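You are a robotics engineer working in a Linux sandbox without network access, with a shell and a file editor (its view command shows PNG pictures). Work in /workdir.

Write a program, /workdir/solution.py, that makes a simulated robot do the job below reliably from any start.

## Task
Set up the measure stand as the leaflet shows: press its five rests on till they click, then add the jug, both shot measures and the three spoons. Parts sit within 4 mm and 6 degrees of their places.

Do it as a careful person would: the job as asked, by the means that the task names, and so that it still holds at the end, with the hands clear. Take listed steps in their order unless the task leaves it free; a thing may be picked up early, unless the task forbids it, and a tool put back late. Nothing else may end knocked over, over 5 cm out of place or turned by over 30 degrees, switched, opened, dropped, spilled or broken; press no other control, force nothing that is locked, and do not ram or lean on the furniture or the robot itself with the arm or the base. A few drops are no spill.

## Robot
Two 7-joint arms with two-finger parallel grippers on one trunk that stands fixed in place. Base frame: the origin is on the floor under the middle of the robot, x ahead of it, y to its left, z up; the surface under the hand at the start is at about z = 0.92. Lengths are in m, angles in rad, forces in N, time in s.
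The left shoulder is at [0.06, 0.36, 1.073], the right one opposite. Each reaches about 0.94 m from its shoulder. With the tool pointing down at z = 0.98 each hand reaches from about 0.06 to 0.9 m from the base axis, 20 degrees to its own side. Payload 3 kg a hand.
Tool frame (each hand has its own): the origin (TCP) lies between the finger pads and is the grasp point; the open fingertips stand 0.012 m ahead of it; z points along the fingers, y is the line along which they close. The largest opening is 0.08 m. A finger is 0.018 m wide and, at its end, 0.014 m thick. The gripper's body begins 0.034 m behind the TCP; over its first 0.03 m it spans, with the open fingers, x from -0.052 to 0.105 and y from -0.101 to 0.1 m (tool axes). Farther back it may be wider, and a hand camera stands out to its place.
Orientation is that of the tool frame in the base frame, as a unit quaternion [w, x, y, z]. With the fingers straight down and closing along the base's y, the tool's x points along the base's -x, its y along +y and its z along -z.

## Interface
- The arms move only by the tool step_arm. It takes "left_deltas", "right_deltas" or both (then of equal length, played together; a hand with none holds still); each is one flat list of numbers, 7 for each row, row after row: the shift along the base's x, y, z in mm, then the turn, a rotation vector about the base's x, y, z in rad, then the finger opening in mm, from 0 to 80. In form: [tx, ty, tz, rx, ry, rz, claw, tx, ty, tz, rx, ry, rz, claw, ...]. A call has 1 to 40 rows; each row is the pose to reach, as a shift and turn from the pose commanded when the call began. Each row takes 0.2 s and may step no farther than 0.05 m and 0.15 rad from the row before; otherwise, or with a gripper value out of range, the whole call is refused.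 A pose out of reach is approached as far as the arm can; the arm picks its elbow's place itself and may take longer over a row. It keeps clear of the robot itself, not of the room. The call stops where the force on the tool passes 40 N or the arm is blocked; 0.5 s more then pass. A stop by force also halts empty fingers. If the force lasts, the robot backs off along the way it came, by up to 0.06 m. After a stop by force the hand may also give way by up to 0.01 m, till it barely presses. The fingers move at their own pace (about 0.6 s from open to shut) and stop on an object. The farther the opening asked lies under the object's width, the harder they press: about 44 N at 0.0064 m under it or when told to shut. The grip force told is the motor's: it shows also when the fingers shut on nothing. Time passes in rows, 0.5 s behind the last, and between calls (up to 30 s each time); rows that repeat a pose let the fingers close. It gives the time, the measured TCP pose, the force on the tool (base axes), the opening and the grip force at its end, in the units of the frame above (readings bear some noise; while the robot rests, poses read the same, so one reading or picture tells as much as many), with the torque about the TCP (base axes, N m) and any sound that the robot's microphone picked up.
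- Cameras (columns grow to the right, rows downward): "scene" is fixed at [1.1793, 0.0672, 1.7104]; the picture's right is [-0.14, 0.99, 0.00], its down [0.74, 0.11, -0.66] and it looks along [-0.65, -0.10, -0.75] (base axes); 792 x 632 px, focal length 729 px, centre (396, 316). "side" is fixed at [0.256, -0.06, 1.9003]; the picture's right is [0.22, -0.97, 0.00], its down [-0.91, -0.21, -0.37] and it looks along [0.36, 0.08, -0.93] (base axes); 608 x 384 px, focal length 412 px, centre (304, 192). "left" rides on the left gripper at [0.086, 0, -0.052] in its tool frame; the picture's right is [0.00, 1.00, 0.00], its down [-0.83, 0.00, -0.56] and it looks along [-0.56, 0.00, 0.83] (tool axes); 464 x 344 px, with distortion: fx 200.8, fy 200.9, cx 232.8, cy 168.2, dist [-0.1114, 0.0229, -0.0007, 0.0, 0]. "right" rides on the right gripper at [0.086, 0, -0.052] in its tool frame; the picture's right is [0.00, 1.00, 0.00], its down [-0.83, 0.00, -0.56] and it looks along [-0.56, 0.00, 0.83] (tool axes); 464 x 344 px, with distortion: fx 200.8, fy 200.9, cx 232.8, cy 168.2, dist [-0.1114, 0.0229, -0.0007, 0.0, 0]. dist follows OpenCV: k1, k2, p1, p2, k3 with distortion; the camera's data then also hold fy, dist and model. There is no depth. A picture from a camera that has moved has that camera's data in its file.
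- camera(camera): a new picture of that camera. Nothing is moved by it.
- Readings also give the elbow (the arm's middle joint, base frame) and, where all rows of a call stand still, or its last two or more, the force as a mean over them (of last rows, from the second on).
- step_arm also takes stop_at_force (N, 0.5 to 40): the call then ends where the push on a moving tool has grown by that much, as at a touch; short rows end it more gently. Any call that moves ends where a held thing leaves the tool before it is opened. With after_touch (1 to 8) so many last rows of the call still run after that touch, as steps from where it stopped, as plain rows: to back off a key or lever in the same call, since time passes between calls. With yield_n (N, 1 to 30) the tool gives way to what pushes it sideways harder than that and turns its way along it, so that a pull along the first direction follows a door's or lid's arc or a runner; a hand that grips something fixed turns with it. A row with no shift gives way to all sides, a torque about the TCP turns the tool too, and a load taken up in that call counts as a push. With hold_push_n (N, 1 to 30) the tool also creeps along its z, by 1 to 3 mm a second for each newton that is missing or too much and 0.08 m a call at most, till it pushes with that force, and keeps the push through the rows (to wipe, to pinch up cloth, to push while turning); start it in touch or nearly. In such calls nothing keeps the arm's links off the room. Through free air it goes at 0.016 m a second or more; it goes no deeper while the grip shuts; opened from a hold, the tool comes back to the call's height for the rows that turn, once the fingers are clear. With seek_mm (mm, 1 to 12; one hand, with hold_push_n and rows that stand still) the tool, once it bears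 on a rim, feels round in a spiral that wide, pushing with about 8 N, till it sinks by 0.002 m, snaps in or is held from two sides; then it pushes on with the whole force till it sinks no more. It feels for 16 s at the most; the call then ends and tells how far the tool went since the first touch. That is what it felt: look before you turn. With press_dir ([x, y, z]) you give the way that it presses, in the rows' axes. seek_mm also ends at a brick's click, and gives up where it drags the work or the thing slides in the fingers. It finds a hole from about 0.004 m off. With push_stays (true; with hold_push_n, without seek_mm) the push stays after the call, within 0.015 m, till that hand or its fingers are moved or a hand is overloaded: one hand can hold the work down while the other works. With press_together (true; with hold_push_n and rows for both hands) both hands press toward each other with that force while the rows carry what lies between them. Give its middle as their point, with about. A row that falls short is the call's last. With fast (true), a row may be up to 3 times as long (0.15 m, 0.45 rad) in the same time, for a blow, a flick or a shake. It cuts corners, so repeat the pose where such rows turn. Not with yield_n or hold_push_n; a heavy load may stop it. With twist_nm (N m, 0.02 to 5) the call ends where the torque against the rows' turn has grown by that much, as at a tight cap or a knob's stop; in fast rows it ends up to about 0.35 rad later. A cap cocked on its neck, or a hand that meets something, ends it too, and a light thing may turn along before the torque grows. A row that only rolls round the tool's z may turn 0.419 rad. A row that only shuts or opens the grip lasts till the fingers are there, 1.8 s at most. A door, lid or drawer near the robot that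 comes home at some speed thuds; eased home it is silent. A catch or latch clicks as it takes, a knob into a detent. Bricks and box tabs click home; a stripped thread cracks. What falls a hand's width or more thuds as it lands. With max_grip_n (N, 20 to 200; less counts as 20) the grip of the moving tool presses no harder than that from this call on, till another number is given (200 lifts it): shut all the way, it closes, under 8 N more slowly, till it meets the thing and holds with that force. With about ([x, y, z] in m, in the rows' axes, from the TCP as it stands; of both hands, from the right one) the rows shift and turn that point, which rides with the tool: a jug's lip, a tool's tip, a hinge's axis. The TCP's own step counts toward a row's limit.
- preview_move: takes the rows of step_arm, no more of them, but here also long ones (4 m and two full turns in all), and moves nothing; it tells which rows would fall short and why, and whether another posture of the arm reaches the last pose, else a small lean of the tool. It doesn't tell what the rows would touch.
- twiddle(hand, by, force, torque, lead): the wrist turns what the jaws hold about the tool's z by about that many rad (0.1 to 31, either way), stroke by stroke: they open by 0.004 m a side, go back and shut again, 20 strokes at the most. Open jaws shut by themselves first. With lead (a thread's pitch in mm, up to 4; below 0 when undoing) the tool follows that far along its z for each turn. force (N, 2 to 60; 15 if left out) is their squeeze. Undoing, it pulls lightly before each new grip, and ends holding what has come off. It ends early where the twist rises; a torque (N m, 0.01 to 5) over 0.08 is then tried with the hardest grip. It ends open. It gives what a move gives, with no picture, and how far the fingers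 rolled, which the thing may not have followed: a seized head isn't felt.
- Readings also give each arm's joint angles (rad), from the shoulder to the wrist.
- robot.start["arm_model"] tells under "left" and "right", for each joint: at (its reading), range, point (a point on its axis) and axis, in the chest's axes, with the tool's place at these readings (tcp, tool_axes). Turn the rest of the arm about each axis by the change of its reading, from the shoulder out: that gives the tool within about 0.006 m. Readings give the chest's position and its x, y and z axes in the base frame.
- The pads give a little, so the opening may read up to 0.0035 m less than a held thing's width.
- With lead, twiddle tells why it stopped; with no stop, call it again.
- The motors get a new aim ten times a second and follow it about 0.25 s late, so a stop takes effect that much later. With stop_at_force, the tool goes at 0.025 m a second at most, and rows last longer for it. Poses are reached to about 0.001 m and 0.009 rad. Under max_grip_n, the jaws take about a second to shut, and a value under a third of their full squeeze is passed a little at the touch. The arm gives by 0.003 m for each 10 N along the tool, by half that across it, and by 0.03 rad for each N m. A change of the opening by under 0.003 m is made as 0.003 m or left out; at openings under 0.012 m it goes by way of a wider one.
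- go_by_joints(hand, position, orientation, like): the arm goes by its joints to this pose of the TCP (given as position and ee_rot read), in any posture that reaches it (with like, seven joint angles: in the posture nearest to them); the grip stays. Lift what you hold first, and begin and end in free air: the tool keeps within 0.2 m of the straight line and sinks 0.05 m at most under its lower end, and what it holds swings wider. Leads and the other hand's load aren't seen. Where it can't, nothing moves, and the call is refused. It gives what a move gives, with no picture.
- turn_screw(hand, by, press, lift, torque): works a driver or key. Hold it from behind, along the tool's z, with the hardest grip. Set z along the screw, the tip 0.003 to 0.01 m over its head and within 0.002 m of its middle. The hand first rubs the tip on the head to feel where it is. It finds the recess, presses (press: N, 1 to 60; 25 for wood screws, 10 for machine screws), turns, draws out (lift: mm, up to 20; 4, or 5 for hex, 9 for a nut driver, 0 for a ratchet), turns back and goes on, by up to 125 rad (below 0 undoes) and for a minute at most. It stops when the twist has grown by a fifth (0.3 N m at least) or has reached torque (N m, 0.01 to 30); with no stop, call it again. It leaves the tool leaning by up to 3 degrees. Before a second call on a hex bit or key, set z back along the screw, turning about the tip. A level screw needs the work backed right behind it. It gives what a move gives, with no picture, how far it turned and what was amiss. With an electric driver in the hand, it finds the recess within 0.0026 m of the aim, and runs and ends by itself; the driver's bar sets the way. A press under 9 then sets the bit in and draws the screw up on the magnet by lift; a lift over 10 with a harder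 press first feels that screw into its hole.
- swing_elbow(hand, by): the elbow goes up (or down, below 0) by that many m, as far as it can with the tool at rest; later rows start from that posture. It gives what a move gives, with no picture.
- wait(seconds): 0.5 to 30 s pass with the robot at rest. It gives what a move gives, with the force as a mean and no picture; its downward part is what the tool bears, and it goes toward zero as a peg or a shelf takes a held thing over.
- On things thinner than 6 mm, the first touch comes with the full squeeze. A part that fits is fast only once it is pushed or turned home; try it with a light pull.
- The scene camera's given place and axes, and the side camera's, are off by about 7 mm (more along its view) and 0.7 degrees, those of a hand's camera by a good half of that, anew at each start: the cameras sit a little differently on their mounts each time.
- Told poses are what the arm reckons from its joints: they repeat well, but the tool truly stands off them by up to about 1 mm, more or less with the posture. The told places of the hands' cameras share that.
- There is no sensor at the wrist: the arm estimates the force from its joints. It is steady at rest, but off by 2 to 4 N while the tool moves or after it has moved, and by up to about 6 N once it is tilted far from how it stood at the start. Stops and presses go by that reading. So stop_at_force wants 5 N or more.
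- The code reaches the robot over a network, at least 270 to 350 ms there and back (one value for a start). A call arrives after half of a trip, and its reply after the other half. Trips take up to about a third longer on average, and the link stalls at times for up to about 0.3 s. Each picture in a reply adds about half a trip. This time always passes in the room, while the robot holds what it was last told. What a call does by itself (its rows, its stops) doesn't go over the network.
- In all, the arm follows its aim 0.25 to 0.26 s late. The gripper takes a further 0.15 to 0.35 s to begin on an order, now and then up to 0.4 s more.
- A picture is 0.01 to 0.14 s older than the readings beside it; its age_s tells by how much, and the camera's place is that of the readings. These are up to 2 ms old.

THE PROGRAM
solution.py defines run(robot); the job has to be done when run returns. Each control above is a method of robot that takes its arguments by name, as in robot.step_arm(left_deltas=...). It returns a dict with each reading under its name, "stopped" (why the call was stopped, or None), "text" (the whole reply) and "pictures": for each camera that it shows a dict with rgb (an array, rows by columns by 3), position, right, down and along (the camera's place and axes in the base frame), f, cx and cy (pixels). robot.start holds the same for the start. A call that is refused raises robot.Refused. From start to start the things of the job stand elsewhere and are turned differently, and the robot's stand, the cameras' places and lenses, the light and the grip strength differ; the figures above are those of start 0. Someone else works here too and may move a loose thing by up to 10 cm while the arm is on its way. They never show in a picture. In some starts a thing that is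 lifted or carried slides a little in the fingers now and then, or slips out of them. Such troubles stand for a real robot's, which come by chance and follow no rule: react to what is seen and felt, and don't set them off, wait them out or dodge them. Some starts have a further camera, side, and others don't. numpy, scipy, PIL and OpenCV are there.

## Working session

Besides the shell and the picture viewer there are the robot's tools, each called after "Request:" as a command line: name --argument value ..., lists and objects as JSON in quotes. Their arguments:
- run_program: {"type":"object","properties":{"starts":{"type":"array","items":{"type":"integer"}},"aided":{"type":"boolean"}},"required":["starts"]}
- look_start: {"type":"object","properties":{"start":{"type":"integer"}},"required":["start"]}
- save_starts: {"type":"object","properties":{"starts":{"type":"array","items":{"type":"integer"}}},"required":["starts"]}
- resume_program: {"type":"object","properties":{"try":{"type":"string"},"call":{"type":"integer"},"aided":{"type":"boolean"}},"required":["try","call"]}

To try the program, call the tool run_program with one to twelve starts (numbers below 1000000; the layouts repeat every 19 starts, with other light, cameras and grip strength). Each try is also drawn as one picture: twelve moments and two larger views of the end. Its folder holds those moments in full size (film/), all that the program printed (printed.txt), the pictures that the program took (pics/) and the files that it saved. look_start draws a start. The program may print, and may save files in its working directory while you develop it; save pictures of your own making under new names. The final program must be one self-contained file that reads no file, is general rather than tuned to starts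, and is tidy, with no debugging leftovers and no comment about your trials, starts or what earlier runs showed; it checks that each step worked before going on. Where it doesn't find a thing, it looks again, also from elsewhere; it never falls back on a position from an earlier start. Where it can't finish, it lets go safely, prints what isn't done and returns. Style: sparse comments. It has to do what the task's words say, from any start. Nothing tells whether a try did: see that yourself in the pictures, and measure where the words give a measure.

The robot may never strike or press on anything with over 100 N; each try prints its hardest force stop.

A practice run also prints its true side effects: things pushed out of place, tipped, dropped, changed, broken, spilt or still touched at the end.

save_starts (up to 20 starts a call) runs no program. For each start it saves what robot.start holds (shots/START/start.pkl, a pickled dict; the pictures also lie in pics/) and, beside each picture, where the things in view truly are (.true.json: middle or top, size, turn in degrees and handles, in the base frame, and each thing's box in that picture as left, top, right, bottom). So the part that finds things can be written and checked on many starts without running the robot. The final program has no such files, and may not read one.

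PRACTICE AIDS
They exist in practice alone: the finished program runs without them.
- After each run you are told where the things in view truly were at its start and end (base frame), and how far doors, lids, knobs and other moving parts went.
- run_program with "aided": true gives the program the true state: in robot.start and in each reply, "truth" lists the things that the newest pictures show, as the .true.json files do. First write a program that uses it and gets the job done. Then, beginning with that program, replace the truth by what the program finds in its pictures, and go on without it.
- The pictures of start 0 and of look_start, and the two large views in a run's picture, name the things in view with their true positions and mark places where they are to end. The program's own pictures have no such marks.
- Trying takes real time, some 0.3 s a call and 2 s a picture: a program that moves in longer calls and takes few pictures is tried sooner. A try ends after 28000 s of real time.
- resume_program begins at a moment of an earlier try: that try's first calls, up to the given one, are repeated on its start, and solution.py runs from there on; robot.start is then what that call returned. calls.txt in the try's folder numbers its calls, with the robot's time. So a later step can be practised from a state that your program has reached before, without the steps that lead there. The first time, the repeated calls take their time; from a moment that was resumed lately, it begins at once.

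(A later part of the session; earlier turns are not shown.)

```bash
cd /workdir; cat src/g_parts.py
```

```text
# ---------------------------------------------------------------- parts

class Part:
    """One thing to put on the stand.

    symmetry is how many yaws look alike (0 for round things). lies are the turns in which it usually
    rests, the right one first, and odd_lies those that a fall may add; sides masks the directions that
    are up in the wrong lies. It settles when let go with a lean of up to basins (degrees: the right way
    up, on a side). Its first solid is round, or nearly so, about the axis. A round part's mark is a circle
    that shows in one of its ends only: (radius, depth, whether that is the upper end).
    """

    def __init__(self, name, shape, place, symmetry, grips, lies, odd_lies, sides, basins, clicks=False, axis=Z, mark=None):
        self.name, self.shape, self.symmetry, self.grips = name, shape, symmetry, grips
        self.clicks, self.mark = clicks, mark
        self.place, self.sides, self.basins, self.axis = shift(np.array(place) * MM), sides, np.array(basins) * DEG, axis
        self.lies, self.odd_lies = ([self.laid(lie, shape.pivot) for lie in group] for group in (lies, odd_lies))
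        self.core = Shape(shape.solids[:1], shape.wires, shape.colour) if axis is Z else shape
        self.skin = np.vstack([skin(solid, 0.005) for solid in shape.bulk])
        self.least = 0.42 if shape.colour == "glitter" else 0.5
        self.distinctness = 2 * shape.radius + 0.2 * bool(shape.colour)
        self.pose = self.last_pose = None
        self.done, self.fell, self.seen_by = False, False, []
        self.steps = self.searches = self.slides = self.asides = self.checked = 0

    def possible_lies(self):
        return self.lies + self.odd_lies * self.fell

    def laid(self, orientation, point, shape=None):
        """The part so turned, with this point over the origin and its lowest point at height 0."""
        point, corners = apply(orientation, point), apply(orientation, (shape or self.shape).corners)
        return shift(-point[0], -point[1], -corners[:, 2].min()) @ orientation

    def spins(self, symmetry=1):
        period = 2 * np.pi / symmetry
        return np.linspace(0, period, int(period * self.shape.radius / 0.005) + 1, endpoint=False)

    def yaws(self, lie):
        if abs(lie[2, 2]) < 0.9999:
            return self.spins()
        return self.spins(self.symmetry) if self.symmetry else [0.0]

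    def middle(self, pose=None):
        return apply(self.pose if pose is None else pose, self.shape.middle)

    def solids(self, pose=None):
        return [apply(self.pose if pose is None else pose, solid) for solid in self.shape.bulk]

    def likenesses(self):
        return [turn(Z * yaw) for yaw in np.linspace(0, 2 * np.pi, self.symmetry or 24, endpoint=False)]

    def astray(self, pose, stand):
        """How far a pose is from the part's place: (distance, angle). Heights are seen less well and count half."""
        places = [stand @ self.place @ likeness for likeness in self.likenesses()]
        place = min(places, key=lambda other: distance(other, pose)[1])
        angle = distance(place, pose)[1] if self.symmetry else tilt_of(inv(place) @ pose)
        return np.linalg.norm((self.middle(pose) - self.middle(place)) * [1, 1, 0.5]), angle

    def in_place(self, pose, stand, allowance=1.0):
        gone, turned = self.astray(pose, stand)
        return gone < 2.8 * MM * allowance and turned < 4.5 * DEG * allowance and not self.may_be_rolled(pose)

    def may_be_rolled(self, pose):
        """A rod's roll hardly shows, and it rights itself only on the table."""
        return self.axis is Y and self.fell and pose[2, 3] > TABLE + 0.016

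    def load(self, hold, width):
        """The held part and the fingers, as points in the tool frame."""
        return np.vstack([apply(inv(hold), self.skin), finger_points(width)])

    def clear_of_palm(self, holds):
        points = (self.skin[::4] - holds[:, None, :3, 3]) @ holds[:, :3, :3]
        return (points[..., 2] > np.where(np.abs(points[..., 0]) < 0.036, -0.032, -0.043)).all(1)

    def refine(self, pose, views):
        """The (agreement, pose) that fitting leads to."""
        loose = self.clicks or self.fell
        free = 15 if loose else 0.12 / self.shape.radius
        pose = fit(self.shape, pose, views, spread((free, free, 10), (5, 5, 4 if loose else 2)),
                   (7, 5, 4, 3, 2, 1.5, 1.5), self.shape.colour if self.shape.colour == "dark" else None)
        return agreement(self.shape, pose, views), pose

    def shows_in(self, view, share):
        uv = view.project(apply(self.pose, self.skin[::7]))
        return np.linalg.norm(view.pose[:3, 3] - self.middle()) < 0.25 and pick(view.clear, uv).mean() > share

    def seems_gone(self, view):
        pose = fit(self.shape, self.pose, [view], spread((0.3, 0.3, 3), (3, 3, 0.3)), (6, 4, 3, 2, 1.5))
        there = agreement(self.shape, pose, [view]) > 0.25 and np.linalg.norm(self.middle(pose) - self.middle()) < 5 * MM
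        return self.shows_in(view, 0.45) and not there

    def slid(self, view):
        """The held part's pose if it has slid down in the fingers or swung between them, else None."""
        def settled(pose):
            pose = fit(self.shape, pose, [view], spread(2, 1.2), (5, 4, 3, 2, 1.5),
                       self.shape.colour if self.shape.colour == "dark" else None)
            return agreement(self.shape, pose, [view]), pose

        closing, pivot = view.tool[:3, 1], apply(view.tool, Z * 0.006)
        down = unit(np.cross(closing, np.cross(closing, Z)))
        slides = np.array([down * a + np.cross(closing, down) * b for a in range(-2, 5, 2) for b in range(-4, 5, 2)]) * MM
        step = min(0.004 / self.shape.radius, 0.12)
        poses = [turn(closing * angle, pivot) @ shift(down * depth) @ self.pose
                 for depth in (0, 0.007, 0.014, 0.021) for angle in np.arange(-12, 13) * step]
        unmoved = settled(self.pose)
        moved = max((settled(pose) for _, pose in sweep(self.shape, poses, [view], slides)[:5]), key=first)
        gone, turned = np.linalg.norm(self.middle(moved[1]) - self.middle()), distance(moved[1], self.pose)[1]
        if moved[0] > max(unmoved[0] + 0.12, 0.38) and (gone > 5.5 * MM or turned > 12 * DEG):
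            return moved[1]
        return None

    def polish(self, found, views):
        """Tries other leans and heights than those found."""
        lean = min(0.009 / self.shape.radius, 0.3)
        for _ in range(3):
            middle = self.middle(found[1])
            changes = [turn(axis * angle, middle) for axis in found[1][:3, :3].T for angle in (lean, -lean)]
            changes += [shift(Z * 0.004), shift(-Z * 0.003), np.eye(4)]
            other = max((self.refine(change @ found[1], views) for change in changes), key=first)
            gain, found = other[0] - found[0], max(found, other, key=first)
            if gain < 0.02:
                break
        return found

    def around(self, spot, views, ground, radius, close=False):
        """The best (agreement, pose) near a spot, in any lie and yaw."""
        levels, starts = ground.levels(spot, 0.024, 0.022), []
        slides = disc(radius, max(2 * MM, radius / 8), levels - levels[0])
        for lie in self.possible_lies():
            poses = [shift(*spot[:2], TABLE + levels[0]) @ turn(Z * yaw) @ lie for yaw in self.yaws(lie)]
            starts += sweep(self.shape, poses, views, slides)[:1 + 2 * close]
        best = max(starts, key=first)[0]
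        found = max((self.refine(pose, views) for score, pose in starts if score >= min(0.6 * best, best)), key=first)
        if self.clicks and (close or 0.3 < found[0] < 0.7):
            found = self.polish(found, views)
        return found if ground.height(self.middle(found[1])) < 0.028 else (0, found[1])

    def tumbled(self, guess, views, space, radius):
        """The best (agreement, pose) near a guess, for a part that may lie on other things any way up."""
        core, along = self.core, guess[:3, :3] @ self.axis
        ways = directions(min(0.01 / core.radius, 0.4))
        if self.axis is not Z:
            ways = ways[(np.abs(ways[:, 2]) < 0.028 / core.radius) & (ways @ along > np.cos(0.06 / core.radius))]
        turns = [self.laid(swing(along, way) @ guess, core.middle, core) for way in ways]
        starts = []
        for tile in apply(guess, core.middle) + disc(radius, 0.021):
            levels = space.levels(tile, core.radius, 0.05)
            poses = [shift(*tile[:2], TABLE + levels[0]) @ pose for pose in turns]
            starts += sweep(core, poses, views, disc(0.012, 0.003, levels - levels[0]))[:2]
        found = []
        for _, pose in sorted(starts, key=first, reverse=True)[:14]:
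            pose = fit(core, pose, views, spread(15, 4), (6, 4, 3, 2))
            if self.symmetry:
                spins = {2: self.spins(), 1: np.array([0, 0.5, -0.5]), 0: np.arange(12) * np.pi / 6}[self.axis.argmax()]
                spun = [pose @ turn(self.axis * angle, core.middle * (self.axis is X)) for angle in spins]
                pose = sweep(self.shape, spun, views, disc(0.002, 0.002, (-0.002, 0, 0.002)))[0][1]
            found.append(self.refine(pose, views))
        return max((self.polish(one, views) for one in sorted(found, key=first)[-3:]), key=first)

    def locate(self, views, ground, space):
        """The best (agreement, pose) close to where the part is thought to be."""
        found = self.refine(self.pose, views)
        if found[0] < 0.75 or self.clicks:
            found = max(found, self.around(apply(self.pose, self.shape.pivot), views, ground, 0.012, True), key=first)
        if found[0] < 0.7 and self.fell:
            found = max(found, self.tumbled(found[1], views, space, 0), key=first)
        if not self.fell or not self.odd_lies:
            return found
        if self.mark:
            return found[0], found[1] @ turn(X * np.pi * self.wrong_end_up(found[1], views), self.shape.middle)

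        def plausibility(one):
            points = apply(one[1], self.core.corners)
            return one[0] - 0.2 * ramp(space.room(points, 1), 0.004, 0.012) - 0.2 * ramp(-ground.room(points, 0), 0.004, 0.012)

        return max(found, self.refine(found[1] @ turn(Y * np.pi, self.shape.pivot), views), key=plausibility)

    def wrong_end_up(self, pose, views):
        """Which end of a round part is which shows only while it stands on one of them."""
        if abs(pose[2, 2]) < 0.8:
            return pose[:3, 2] @ self.pose[:3, 2] < 0
        (radius, depth, upper), (rim, _, height) = self.mark, self.shape.corners.max(0) / MM
        standing = pose @ turn(X * np.pi * (pose[2, 2] < 0), self.shape.middle)
        found = count = 0
        for view in views:
            contour = Contour(Shape([circle(radius, height - depth)]), standing, view, 1.5)
            contour.keep(pick(view.cover([apply(standing, circle(rim - 2.2, height))]), contour.uv))
            if len(contour.uv) > 3:
                gap, strength = contour.search(view, 2)
                found, count = found + (strength * np.exp(-(gap / 2) ** 2)).sum(), count + len(gap)
        return ((found / (count + 10) > 0.17) == upper) != (pose[2, 2] > 0)

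    def sightings(self, views, ground):
        """Where in the views the part may be, as (agreement, pose)."""
        if self.clicks:
            score = cv2.GaussianBlur(colour_map(views, self.shape.colour, TABLE + 0.02), (0, 0), 2.5)
            seeds, radius = peaks(score * (ground.heights < 0.028), 0.028, 0.4, 8), 0.022
        else:
            score = np.max([outline_map(self.shape, lie, views) for lie in self.possible_lies()], 0)
            if self.shape.colour == "glitter":
                score *= cv2.GaussianBlur(colour_map(views, "glitter", TABLE + 0.01), (0, 0), 3)
            seeds, radius = peaks(score * (ground.heights < 0.015), 0.02, 0.06, 6), 0.006
        return [self.around(seed, nearest_views(views, seed), ground, radius) for seed in seeds]


def nearest_views(views, point, count=3):
    """The views that show this point best."""
    def cost(view):
        near = point + np.vstack([circle(20, 0, n=6), circle(20, 30, n=6)])
        return np.linalg.norm(view.pose[:3, 3] - point) + 1 - pick(view.clear, view.project(near)).mean()

    return sorted(views, key=cost)[:count]


class Grips:
    """A family of tool poses in a part's frame, with their costs (sizes in mm and degrees).

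    Each seat is a point, the way in and the line of closing; the pads' deepest corner goes past
    the point by the bite. Only exact grips hold a part well enough to put it in its place.
    """

    def __init__(self, seats, width, opening, bites, pitches, rolls=(0,), cost=0.0, exact=True):
        self.width, self.opening, self.exact = width * MM, opening * MM, exact
        frames = []
        for point, way_in, closing in seats:
            frames.append(shift(np.array(point) * MM))
            frames[-1][:3, :3] = np.c_[np.cross(closing, way_in), closing, way_in]
        holds, costs = [], []
        for (rank, bite), pitch, roll, flip in itertools.product(enumerate(bites), pitches, rolls, (0, np.pi)):
            tip = 12 * np.cos(pitch * DEG) + 9 * abs(np.sin(pitch * DEG))
            holds.append(turn(X * roll * DEG) @ shift(Z * (bite - tip) * MM) @ turn(Y * pitch * DEG) @ turn(Z * flip))
            costs.append(cost + 0.8 * rank + abs(roll) / 10 + abs(pitch) / 60)
        self.poses = (np.array(frames)[:, None] @ np.array(holds)).reshape(-1, 4, 4)
        self.costs = np.tile(costs, len(frames))


def both_ways(*angles):
    return sorted({sign * angle for angle in angles for sign in (1, -1)}, key=abs)


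def round_grips(up, diameter, height, bites):
    """Grips from the upper end of a round part; up is the vertical in the part's frame."""
    lines = [turn(Z * (np.arctan2(up[1], up[0]) + a * DEG))[:3, 1] for a in np.arange(0, 180, 7.5)]
    seats = [((0, 0, height), -Z, line) if up[2] > 0 else ((0, 0, 0), Z, line) for line in lines]
    return [Grips(seats[::2], diameter, diameter + spare, bites, both_ways(0, 12, 24), cost=cost, exact=up[2] > 0)
            for spare, cost in ((13, 0), (7, 1))] + [
        Grips(seats, diameter, diameter + 11, (min(bites[0], 15),), both_ways(30, 35, 42), exact=False),
        Grips(seats[::2], diameter, diameter + 11, (11, 8), both_ways(0, 20), both_ways(14, 24), 3, False)]


def loose_grips(up, points, closing, width, bites, rolls=(0,), cost=0):
    """Grips from above along this line of closing, for a part that lies any way up."""
    seats = [(point, unit(np.cross(closing, np.cross(closing, up))), closing) for point in points]
    return [Grips(seats, width, width + spare, bites, both_ways(0, 10, 20, 26, 31, 36), rolls, cost + tight, False)
            for spare, tight in ((12, 0), (6, 1))]


def lying_grips(up, diameter, length, heights):
    """Across a round part that lies on its side, or else by its two ends."""
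    across = turn(Z * np.arctan2(up[1], up[0]))[:3, 1]
    found = loose_grips(up, [(0, 0, height) for height in heights], across, diameter, (6.3, 5, 3.7))
    if abs(up[2]) < 0.5 and length < 60:
        found += loose_grips(up, [(0, 0, length / 2)], Z, length, (6.3, 3.7), cost=3)
    return found


def fork_grips(up):
    return [Grips([((0, 0, 37.9), -Z, Y)], 5.8, 18, (11,), both_ways(0, 10, 20))] + lying_grips(up, 16.9, 37.9, (15, 22, 8))


def cup_grips(diameter, height, bites):
    return lambda up: round_grips(up, diameter, height, bites) + lying_grips(up, diameter, height, (height / 2, height - 7))


def handle_rest_grips(up):
    side, along = Y * np.sign(up[1] + 1e-9), (0, 9, -9, 18, -18, 30, -30)
    flat = [(7 * side + (x, 0, 17), -side, Z) for x in along[:5]]
    boss = [(away * side + (0, 0, 33.9), -Z, -np.cross(side, Z)) for away in (9.7, 11.5)]
    return [Grips([((0, 0, 33.9), -Z, Y)], 14, 26, (17, 14), both_ways(0, 10, 20)),
            Grips(flat, 33.9, 46, (12, 8, 5), both_ways(0, 12, 24), exact=False),
            Grips(flat, 33.9, 41, (12, 8, 5), both_ways(0, 12, 24), both_ways(0, 11), cost=1, exact=False),
            Grips(boss, 28, 33, (5.2,), (62, 67, 72), exact=False),
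            *loose_grips(up, [(x, 0, 15) for x in along], Y, 14, (0, -5), both_ways(0, 15))]


def spoon_grips(radius, depth):
    """The handle by its edges; a spoon that lies face down or on edge, by the dome of its bowl."""
    def grips(up):
        handle = [(0, radius + along, depth - 0.7) for along in (12.5, 17, 22, 32, 42, 52, 62)]
        dome = [((0, 0, depth - 2.2), Z, turn(Z * a * DEG)[:3, 1]) for a in (0, 25, -25, 60, -60, 90)]
        found = [Grips([(point, -Z, X) for point in handle[:3]], 14.6, 23, (8, 6.3, 4.6),
                       both_ways(0, 6, 12), both_ways(0, 8, 14, 17, 20))]
        if up[2] < 0.95:
            found += loose_grips(up, handle, X, 14.6, (8, 5), both_ways(0, 15))
        if abs(up[0]) > 0.4:
            top = unit(up * (X + Z))
            found.append(Grips([(point, -top, np.cross(Y, top)) for point in handle], 1.4, 24, (4, 1), both_ways(0, 15), exact=False))
        if up[2] < 0.5:
            found += [Grips(dome, 2 * radius, 2 * radius + spare, (0, -1.5), both_ways(0, 15, 28, 35, 50, 70, 90),
                            cost=cost, exact=False) for spare, cost in ((11, 0), (6, 1))]
        return found

    return grips


def bar_spoon_grips(up):
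    """The shaft; to roll it over, the disc at its end."""
    top = unit(up * (X + Z))
    found = [Grips([((0, along, 0), -Z, X)], 3.6, 18, (7, 5), both_ways(0, 8), both_ways(0, 12), abs(along) / 20)
             for along in (5, -20, 30)]
    found += [Grips([((0, along, 0), -top, np.cross(Y, top))], 3.6, 18, (7, 4.5), (0,), both_ways(0, 15), abs(along) / 15, False)
              for along in (5, -20, 30, -45, 60)]
    return found + [Grips([((0, 135.8, 0) + top * 12.8, -top, Y)], 2, 14, (8.5,), both_ways(15, 28, 35), cost=2, exact=False)]


def jug_grips(up):
    """Pinches of the wall, clear of the handle and the spout."""
    wall = [turn(Z * a * DEG) @ shift(49.3, 0, 108) @ turn(Y * 6.5 * DEG) for a in (-30, 0, 30, 55, 125, 150, 180, 210)]
    return [Grips([(w[:3, 3], -w[:3, 2], w[:3, 0]) for w in wall], 2.5, 20, (24,), both_ways(0, 12))]


def make_parts():
    """The parts in the leaflet's order."""
    upright, side, over = np.eye(4), turn(X * np.pi / 2), turn(Y * np.pi)

    def fork(peg):
        lies = [upright] + [side @ turn(Z * roll * DEG) for roll in (0, 45, 90, 135)]
        return Part("fork rest", fork_shape(), (*peg, STAND_TOP), 2, fork_grips, lies, [], X + Y, (4, 15), True)

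    def cup(name, peg, radius, height, bites):
        return Part(name, cup_shape(radius, height), (*peg, STAND_TOP), 0, cup_grips(2 * radius, height, bites),
                    [upright, turn(X * 22 * DEG), side], [over], X + Y, (35, 10), True, mark=(3.3, 0, False))

    def spoon(name, peg, radius, depth, length, height, dip):
        return Part(name, spoon_shape(radius, depth, length), (*peg, height), 1, spoon_grips(radius, depth),
                    [turn(-X * dip * DEG)], [over], Z, (88, 0))

    def measure(name, height, bites, basins, mark):
        return Part(name, measure_shape(height), (*RINGS[name][:2], STAND_TOP), 0, cup_grips(36.7, height, bites),
                    [upright], [side], X + Y, basins, mark=mark)

    return [
        fork(PEGS[0]),
        fork(PEGS[1]),
        Part("handle rest", handle_rest_shape(), (14, -75, STAND_TOP), 2, handle_rest_grips,
             [upright, side], [over], Y, (4, 55), True, X),
        cup("small cup", PEGS[5], 16.4, 21, (16, 12, 9)),
        cup("large cup", PEGS[4], 21.4, 18, (13.5, 10.5, 8)),
        spoon("tablespoon", PEGS[4], 19.9, 21, 89.8, 23.3, 12.4),
        spoon("teaspoon", PEGS[5], 13.9, 14, 83.8, 30.2, 9.1),
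        Part("bar spoon", bar_spoon_shape(), (-52, -1, 40.1), 1, bar_spoon_grips,
             [turn(X * 1.4 * DEG)], [], X + Z, (88, 0), axis=Y),
        measure("single measure", 26.3, (15, 12), (30, 20), (17.6, 25.3, True)),
        measure("double measure", 76.3, (26, 18), (8, 45), (17.6, 24.5, False)),
        Part("jug", jug_shape(), (*RINGS["jug"][:2], STAND_TOP), 1, jug_grips, [upright], [], Z, (10, 0)),
    ]
```

```bash
cd /workdir; cat src/h_plan.py src/i_bench.py
```

```text
# ---------------------------------------------------------------- planning

@dataclasses.dataclass
class Plan:
    """A hold is the tool's pose in the part's frame. The part is let go at the goal and settles at
    the outcome; with no goal it is only shoved there."""
    cost: float
    part: Part
    arm: Arm
    hold: np.ndarray
    width: float
    opening: float
    goal: np.ndarray
    outcome: np.ndarray
    final: bool = False


def cheapest(plans):
    return sorted(plans, key=lambda plan: plan.cost)


class Planner:
    """Finds ways to bring a part nearer to its place, among the things in a space.

    arms are (arm, penalty) pairs; nothing is put down near the points to avoid.
    """

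    def __init__(self, space, stand, arms, avoid=()):
        self.space, self.stand, self.arms, self.avoid = space, stand, arms, avoid

    def hindrance(self, arm, poses, gaps, steepest):
        """What speaks against each of these tool poses; infinite where it cannot be taken."""
        lean, twist = tilt_of(poses @ DOWN), np.abs(arm.twist(poses))
        cost = 2 * lean + twist / 4 + 4 * np.maximum(twist - 2.2, 0) + 12 * np.maximum(arm.stretch(poses) - 0.88, 0)
        cost += 15 * np.maximum(0.42 - arm.elbow_room(poses), 0)
        cost[~arm.reaches(poses) | (lean > steepest * DEG) | (twist > 2.7) | (arm.elbow_room(poses) < 0.34)] = np.inf
        cost[self.space.room(arm.wrist(poses)[:, None], 25) < 0.075] = np.inf
        failures = sum((np.linalg.norm((poses - bad)[:, :3, 3], axis=1) < 0.012)
                       & (np.linalg.norm((poses - bad)[:, :3, :3], axis=(1, 2)) < 0.3) for bad in arm.shunned)
        cost += np.where(failures < 3, 1.5 * failures, np.inf)
        fingers = np.vstack([finger_points(gap) for gap in gaps])
        for points, steps in ((fingers, ((2, 1.6, 1), (1, 1.4, 2), (0, 1.2, 3), (0, 0, np.inf))),
                              (BODY, ((4, 5, 1), (2, 3, np.inf)))):
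            doubtful = np.flatnonzero(np.isfinite(cost))
            for margin, room, penalty in steps:
                if len(doubtful):
                    doubtful = doubtful[self.space.room_at(poses[doubtful], points, margin) < room * MM]
                    cost[doubtful] += penalty
        return cost

    def picks(self, part, pose, exact=False):
        """The ways to take hold of a part, as plans without a goal, best first."""
        found = []
        for grips in part.grips(pose[2, :3]):
            if exact and not grips.exact:
                continue
            for arm, penalty in self.arms:
                costs = self.hindrance(arm, pose @ grips.poses, (grips.width, grips.opening), 45) + grips.costs + penalty
                free = np.flatnonzero(costs < np.inf)
                found += [Plan(costs[i], part, arm, grips.poses[i], grips.width, grips.opening, None, pose)
                          for i in free[part.clear_of_palm(grips.poses[free])]]
        return cheapest(found)

    def best_goals(self, picks, goals_for, steepest, final):
        """The best plan for each of the best few outcomes; on the table, one for each spot and sixth of a turn."""
        found, wanted = {}, 1 if final else 5
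        for plan in picks[:600]:
            if len(found) >= wanted and plan.cost > cheapest(found.values())[wanted - 1].cost:
                break
            for goals, outcomes, extra in goals_for(plan.hold):
                costs = plan.cost + extra + self.hindrance(plan.arm, goals @ plan.hold, (plan.width, plan.opening), steepest)
                for i in np.flatnonzero(costs < np.inf):
                    kind = 0 if final else i // 4
                    if kind not in found or costs[i] < found[kind].cost:
                        found[kind] = dataclasses.replace(plan, cost=costs[i], goal=goals[i], outcome=outcomes[i], final=final)
        return cheapest(found.values())

    def finals(self, part, pose):
        """Transfers straight to the part's place."""
        goals = self.stand @ part.place @ np.array(part.likenesses())

        def goals_for(hold):
            yield goals, goals, np.abs(yaw_of(goals @ hold @ DOWN)) / 2

        picks = [] if part.may_be_rolled(pose) else self.picks(part, pose, True)
        return self.best_goals(picks, goals_for, 22 if part.clicks else 35, True)

    def free_spots(self, part, pose):
        """Roomy spots on the table near the part, which both hands reach if possible."""
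        free = cv2.distanceTransform((self.space.heights == 0).astype(np.uint8), cv2.DIST_L2, 5) * CELL
        spots = apply(self.stand, [(x, y, 0) for x in np.arange(-0.36, -0.1, 0.02) for y in np.arange(-0.3, 0.45, 0.02)])
        room = free[tuple(((spots[:, :2] - AREA[0]) / CELL).astype(int).T)] - min(part.shape.radius, 0.1)
        cost = np.linalg.norm(spots - part.middle(pose), axis=1) * 6 + np.maximum(0.09 - room, 0) * 60
        for arm, _ in self.arms:
            reach = np.linalg.norm((spots - arm.shoulder)[:, :2], axis=1)
            cost += np.maximum(reach - 0.68, 0) * 20 + np.maximum(0.4 - reach, 0) * 30
        for point in self.avoid:
            cost += np.maximum(0.2 - np.linalg.norm(spots - point, axis=1), 0) * 60
        cost[room < 0.02] = np.inf
        chosen = []
        for i in np.argsort(cost):
            if cost[i] < np.inf and len(chosen) < 4 and all(np.linalg.norm(spots[i] - s) > 0.07 for s in chosen):
                chosen.append(spots[i])
        return chosen

    def to_table(self, part, pose, picks, up, basin):
        """Transfers to a free spot, where the part settles with this direction of it up."""
        spots = self.free_spots(part, pose)
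        if not spots:
            return []
        level = swing(pose[:3, :3] @ up, Z) @ pose
        leans = np.unique(np.minimum(np.array([0, 0.5, 0.85, 1]) * basin, np.arccos(np.clip(up @ pose[2, :3], -1, 1))))
        yaws = wrap(np.arange(24) * np.pi / 12)
        places = np.array([shift(spot) @ turn(Z * yaw) for spot in spots for yaw in yaws])
        extra = np.array([rank + abs(yaw) / 3 for rank in range(len(spots)) for yaw in yaws])
        outcomes = places @ part.laid(level, part.shape.middle)

        def goals_for(hold):
            axis = unit(np.cross((level @ hold)[:3, 2], -Z))
            options = []
            for lean in leans:
                rest = part.laid(turn(axis * lean) @ level, part.shape.middle)
                tool, tilt = rest @ hold, tilt_of(rest @ hold @ DOWN)
                drop = max(0.004 - apply(tool, BODY)[:, 2].min(), 0)
                if tilt < 74 * DEG and drop < 0.001 + 0.025 * (lean > 1):
                    options.append((2 * tilt + 5 * lean ** 2 + 100 * drop, lean, drop, shift(Z * drop) @ rest))
            for _, lean, drop, rest in sorted(options, key=first)[:2]:
                yield places @ rest, outcomes, extra + 5 * lean ** 2 + 100 * drop

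        return self.best_goals(picks, goals_for, 75, False)

    def stand_ups(self, part, pose, picks=None):
        return self.to_table(part, pose, picks or self.picks(part, pose), part.lies[0][2, :3], part.basins[0])

    def lay_downs(self, part, pose, picks=None):
        """Transfers to a free spot that leave a part which is not upright on its nearest side."""
        if pose[2, 2] > 0.8:
            return []
        ups = [pose[2, :3] * part.sides]
        if np.linalg.norm(ups[0]) < 0.3:
            ups = [way * part.sides for way in (X, -X, Y, -Y, -Z) if way @ part.sides]
        picks = picks or self.picks(part, pose)
        return cheapest(plan for up in ups for plan in self.to_table(part, pose, picks, unit(up), part.basins[1]))

    def moves(self, part, pose, picks=None):
        """Transfers to a free spot, however the part comes to lie there."""
        picks = picks or self.picks(part, pose)
        return (self.stand_ups(part, pose, picks) or self.lay_downs(part, pose, picks)
                or self.to_table(part, pose, picks, pose[2, :3], 0))

    def shoves(self, part, pose, rough=False):
        """Pushes with one finger that bring the part clear of what it lies against; rough ones merely stir it."""
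        found, points, middle = [], apply(pose, part.skin), part.middle(pose)
        points[:, 2] += max(TABLE - points[:, 2].min(), 0)
        for angle in np.arange(24) * np.pi / 12:
            way, side = turn(Z * angle)[:3, :2].T
            along, outcome = (points - middle) @ way, shift(way * 0.02) @ pose
            opening = np.ptp(along) + 0.008
            if opening > 0.08:
                continue
            caught = [np.mean(self.space.room((points + way * d)[:, None], 0) < -0.003) for d in (0, 0.006, 0.015, 0.025)]
            if rough:
                prospect = 10 * max(caught) + np.random.uniform(0, 2)
            else:
                prospect = next((plan.cost for plan in self.picks(part, outcome)), np.inf) if max(caught) <= caught[0] else np.inf
            for (arm, penalty), aside, flip in itertools.product(self.arms * bool(prospect < np.inf), (0, 0.006, -0.006), (1, -1)):
                centre = middle + way * (along.min() + along.max()) / 2 + side * aside
                path = np.array([tool_pose(centre + way * d, angle + flip * np.pi / 2) for d in np.arange(5) * 0.006])
                room = min(self.space.room_at(path[:1] if rough else path, finger_points(opening), 1).min() - 0.002,
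                           self.space.room_at(path, BODY, 3).min() - 0.004)
                start = shift(-Z * room) @ path[0]
                overlap = points[:, 2].max() - (start[2, 3] - 0.012)
                if overlap > 0.004 and arm.reaches(start) and abs(arm.twist(start)) < 2.5:
                    cost = penalty + abs(arm.twist(start)) / 4 + 50 * abs(aside) + 60 * opening - 200 * min(overlap, 0.01)
                    found.append(Plan(prospect + cost, part, arm, inv(pose) @ start, opening, opening, None, outcome))
        return cheapest(found)

    def stirs(self, part, pose):
        return self.shoves(part, pose, True)

    def advances(self, part, pose):
        """The most direct step that is known to lead on, if there is one."""
        for plan in self.finals(part, pose):
            return [plan]
        for step, onward in ((self.stand_ups, self.finals), (self.lay_downs, self.stand_ups)):
            for plan in step(part, pose)[:14]:
                if onward(part, plan.outcome):
                    return [plan]
        return []


# ---------------------------------------------------------------- looking

CLOSE_SIGHTS = np.array([(0.04, 0.045, 0.075), (0.04, -0.045, 0.075), (-0.03, 0, 0.075)])
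STAND_SIGHTS = [tool_pose((-0.07, 0, 0.15), yaw) for yaw in (-1.3, 0, 1.3)] + [
    tool_pose((-0.03, 0.07, 0.11), 0, -0.35), tool_pose((-0.03, -0.05, 0.12), 0, 0, -0.3)]


class Bench:
    """What is known of the counter, and the moves and looks that keep it up to date."""

    def __init__(self, robot):
        self.rig = Rig(robot)
        self.arms = list(self.rig.arms.values())
        self.parts = make_parts()
        self.anchor = self.stand = self.board = None
        self.stand_lost, self.moves = False, 0

    def known(self, *without):
        return [part for part in self.parts if part not in without and part.pose is not None]

    def furniture(self, stand=STAND_BULK, board=BOARD.bulk):
        placed = ((self.stand, stand), (self.board, board))
        return [apply(pose, solid) for pose, solids in placed if pose is not None for solid in solids]

    def solids(self, *without):
        return [solid for part in self.known(*without) for solid in part.solids()]

    def ground(self):
        return Space(self.anchor, self.furniture(STAND_BULK[:1], BOARD.solids))

    def space(self, *without):
        return Space(self.anchor, self.furniture() + self.solids(*without))

    def travel(self, arm, goal, space, opening=0.08, load=None):
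        way = space.route(arm, arm.pose, goal, load)
        stopped = distance(arm.pose, way[0])[0] > 2 * MM and arm.move(way[0], speed=0.025)["stopped"]
        if not stopped:
            arm.opening = opening
            stopped = arm.move(*way[1:], way[-1], goal)["stopped"]
        gone, turned = distance(arm.pose, goal)
        if stopped or gone > 0.01 or turned > 0.1:
            raise Trouble(stopped or f"the {arm.hand} arm fell short")

    def park(self, arm):
        if distance(arm.pose, arm.parking)[0] < 0.03:
            return
        if self.anchor is None:
            arm.move(arm.parking)
        else:
            self.travel(arm, arm.parking, self.space())

    def get_ready(self, arm, limit=1.4):
        """Parks the other arm; unwinds this one if its upper arm has rolled over."""
        self.park(next(other for other in self.arms if other is not arm))
        if abs(arm.reading("joint angles")[2]) > limit:
            self.park(arm)
            arm.unwind()

    def views_from(self, arm, poses):
        self.get_ready(arm)
        space, views = self.space(), []
        for pose in poses:
            try:
                self.travel(arm, space.above(pose), space)
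            except Trouble as trouble:
                print(f"On the way to a viewpoint: {trouble}")
            views.append(self.rig.look(arm.hand))
        return views

    def vantage(self, arm, point, sights, lean=0.0):
        """Tool poses at these offsets from a point, leant as far as the arm's reach asks; or None."""
        space, bearing = self.space(), np.arctan2(*(point - arm.shoulder)[1::-1])
        for yaw, pitch in ((0, lean), (0, 0), (bearing, -0.2), (bearing, -0.4), (bearing, -0.6), (bearing, 0.3)):
            poses = [space.above(shift(point) @ turn(Z * yaw) @ turn(Y * pitch) @ shift(sight) @ DOWN) for sight in sights]
            if arm.reaches(np.array(poses)).all():
                return poses
        return None

    def close_views(self, arm, point, scale):
        poses = self.vantage(arm, point, CLOSE_SIGHTS * scale + np.array([-0.086, 0, 0.052]) * (scale - 1))
        return self.views_from(arm, poses) if poses else []

    def unhidden(self, views, part):
        """The views less what taller parts in front of this one cover."""
        top = apply(part.pose, part.shape.corners)[:, 2].max()
        taller = [solid for solid in self.solids(part) if solid[:, 2].max() > top + 0.012]

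        def nearer(eye):
            return [s for s in taller if np.linalg.norm(s.mean(0) - eye) < np.linalg.norm(part.middle() - eye)]

        views = [view.without(nearer(view.pose[:3, 3])) for view in views]
        return self.unexplained(views, part) if part.fell else views

    def unexplained(self, views, part):
        """The views less the edges of the stand and of the other parts."""
        outlines = [(STAND, self.stand), *((other.shape, other.pose) for other in self.known(part))]
        return [view.without([], outlines, None if part.shape.colour == "brass" else "brass") for view in views]

    def nearest_arm(self, point):
        return min(self.arms, key=lambda arm: np.linalg.norm(point - arm.shoulder + Y * 0.05))

    def stand_views(self, arm):
        poses = [self.stand @ shift(Y * 0.03 * arm.side) @ sight for sight in STAND_SIGHTS]
        for pose in poses:
            while arm.stretch(pose) > 0.93:
                pose[:2, 3] += 0.01 * unit(arm.shoulder - pose[:3, 3])[:2]
        return self.views_from(arm, poses)

    def find_stand(self, arm, calibrate=False):
        self.get_ready(arm)
        for x, y in ((0.55, 0.08 * arm.side), (0.55, -0.1 * arm.side), (0.45, 0), (0.6, 0.2 * arm.side)):
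            overview, settled = tool_pose([x, y, 1.18], 0, 0.1), self.anchor is not None
            if settled:
                views = self.views_from(arm, [overview])
            else:
                arm.move(overview)
                views = [self.rig.look(arm.hand)]
            rough = find_slab(STAND, "walnut", views)
            if rough is None:
                continue
            self.move_stand(rough)
            self.anchor = self.anchor if settled else rough
            views += self.stand_views(arm)
            score, stand = fit_stand([view.without(self.solids()) for view in views], calibrate)
            if score > (0.6 if calibrate else 0.4):
                self.move_stand(stand)
                self.anchor, self.stand_lost = self.anchor if settled else stand, False
                return
            if calibrate:
                self.rig.mounts[arm.hand] = np.eye(4)
            self.anchor = self.anchor if settled else None
        raise Trouble("the stand is not to be seen")

    def move_stand(self, stand):
        for part in self.parts:
            if part.done:
                part.pose = stand @ inv(self.stand) @ part.pose
        self.stand = stand

    def follow_stand(self, views):
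        """Refits the stand, which slides easily; tells whether it is still there."""
        views = [view.without(self.solids()) for view in views]
        stand = fit(STAND, self.stand, views, spread((0.15, 0.15, 0.7), (2, 2, 0.7)), (7, 5, 3, 2, 1.5, 1.5), "dark")
        self.stand_lost = agreement(STAND, stand, views) < 0.35
        if not self.stand_lost:
            self.move_stand(stand)
        return not self.stand_lost

    def follow_board(self, views):
        if self.board is not None:
            outline, views = Shape(BOARD.solids, colour="beech"), [view.without(self.solids()) for view in views]
            board = fit(outline, self.board, views, spread((0.05, 0.05, 1), (2, 2, 0.2)), (6, 4, 3), "beech")
            if agreement(outline, board, views) > 0.35:
                self.board = board

    def survey(self, spots):
        """Views of these spots from high up."""
        views = []
        for arm in sorted(self.arms, key=lambda arm: -distance(arm.pose, arm.parking)[0]):
            poses = [self.vantage(arm, spot, [(0.02, 0, 0.19)], 0.15) for spot in spots if self.nearest_arm(spot) is arm]
            poses, tour = [pose[0] for pose in poses if pose], [arm.pose]
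            while poses:
                tour.append(poses.pop(int(np.argmin([distance(tour[-1], pose)[0] for pose in poses]))))
            if tour[1:]:
                views += self.views_from(arm, tour[1:])
        return views

    def overlaps(self, part, pose):
        """Whether a part at this pose would lie in something else."""
        return np.mean(self.space(part).room(apply(pose, part.skin)[:, None], 0) < -4 * MM) > 0.35

    def search(self, views, sure):
        """Gives missing parts the poses that fit the views best; those under sure get a close look."""
        ground, sightings = self.ground(), {}
        missing = [part for part in self.parts if part.pose is None and views]
        for part in missing:
            if part.name not in sightings:
                sightings[part.name] = part.sightings(self.unexplained(views, part) if part.fell else views, ground)
        ranked = [(score + part.distinctness, score, part, pose) for part in missing for score, pose in sightings[part.name]]
        for _, score, part, pose in sorted(ranked, key=first, reverse=True):
            if part.pose is None and score > 0.25 and not self.overlaps(part, pose):
                part.pose = pose
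                if score < sure:
                    self.examine(part, self.nearest_arm(part.middle()), candidate=True)

    def spots(self, rows, start=-0.29):
        return [apply(self.anchor, [x, y, 0]) for x in rows for y in np.arange(start, 0.64, 0.14)]

    def take_stock(self):
        views = self.survey(self.spots((-0.19, 0.03)))
        self.board = find_slab(BOARD, "beech", views)
        self.search(views, 0.45)

    def rummage(self, part, spot):
        """Looks for a fallen part any way up, also on top of other things."""
        arm = self.nearest_arm(spot)
        views = self.unexplained(self.close_views(arm, spot + Z * 0.02, 1.3), part)
        if views:
            guess = shift(spot - part.middle(part.last_pose)) @ part.last_pose
            score, pose = part.tumbled(guess, views, self.space(), 0.05)
            if score > 0.3:
                part.pose = pose
                self.examine(part, arm, candidate=True)

    def find_missing(self, part):
        """Looks round where the part was last, then over the whole counter."""
        if part.last_pose is not None:
            spot = np.array([*part.middle(part.last_pose)[:2], TABLE])
            part.fell |= self.on_stand(spot) or part.searches > 0
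            spot[:2] += np.random.uniform(-0.03, 0.03, 2) * min(part.searches, 1)
            self.search(self.survey(list(spot + circle(65, 0, n=4))), 1)
            if part.pose is None and part.fell:
                self.rummage(part, spot)
        if part.pose is None:
            views = self.survey(self.spots((-0.33, -0.17, 0), np.random.uniform(-0.5, -0.36)))
            if self.follow_stand(views):
                self.search(views, 1)
        part.searches = part.searches + 1 if part.pose is None else 0

    def lose(self, part):
        part.last_pose, part.pose, part.seen_by, part.done = part.pose, None, [], False

    def on_stand(self, point):
        return bool(np.abs(apply(inv(self.stand), point)[:2] / (0.1, 0.2)).max() < 1)

    def examine(self, part, arm, candidate=False):
        """Looks at a part from close by; it counts as missing if it is not there."""
        scale = np.clip(part.shape.radius / 0.045, 1, 1.6) if part.shape.radius > 0.06 else 1.1
        views = self.close_views(arm, part.middle(), scale)
        if views and self.on_stand(part.middle()):
            self.follow_stand(views)
        ground = self.ground()
        score, pose = part.locate(self.unhidden(views, part), ground, self.space(part)) if views else (0, None)
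        if score >= part.least and (part.clicks or ground.height(part.middle(pose)) < 0.015):
            part.pose, part.seen_by, part.checked = pose, [*part.seen_by, arm], self.moves
            if part.clicks:
                self.follow_board(views)
            if not candidate:
                self.follow_neighbours(part, views)
        elif candidate:
            part.pose = None
        else:
            self.lose(part)

    def follow_neighbours(self, part, views):
        for other in self.known(part):
            if other.done and other.clicks:
                continue
            showing = [view for view in self.unhidden(views, other) if other.shows_in(view, 0.7)]
            if len(showing) > 1 and other.done:
                self.recheck(other, showing, 0.2, 2.2)
            elif len(showing) > 1:
                score, pose = other.refine(other.pose, showing)
                if score > other.least and not other.seen_by:
                    other.pose = pose
                elif score < 0.15:
                    self.lose(other)

    def recheck(self, part, views, least, allowance):
        """Takes a placed part up again if it no longer seems to be in its place."""
        if part.checked < self.moves:
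            score, pose = part.refine(part.pose, views)
            if score < least or not part.in_place(pose, self.stand, allowance):
                part.done, part.seen_by = False, []
```

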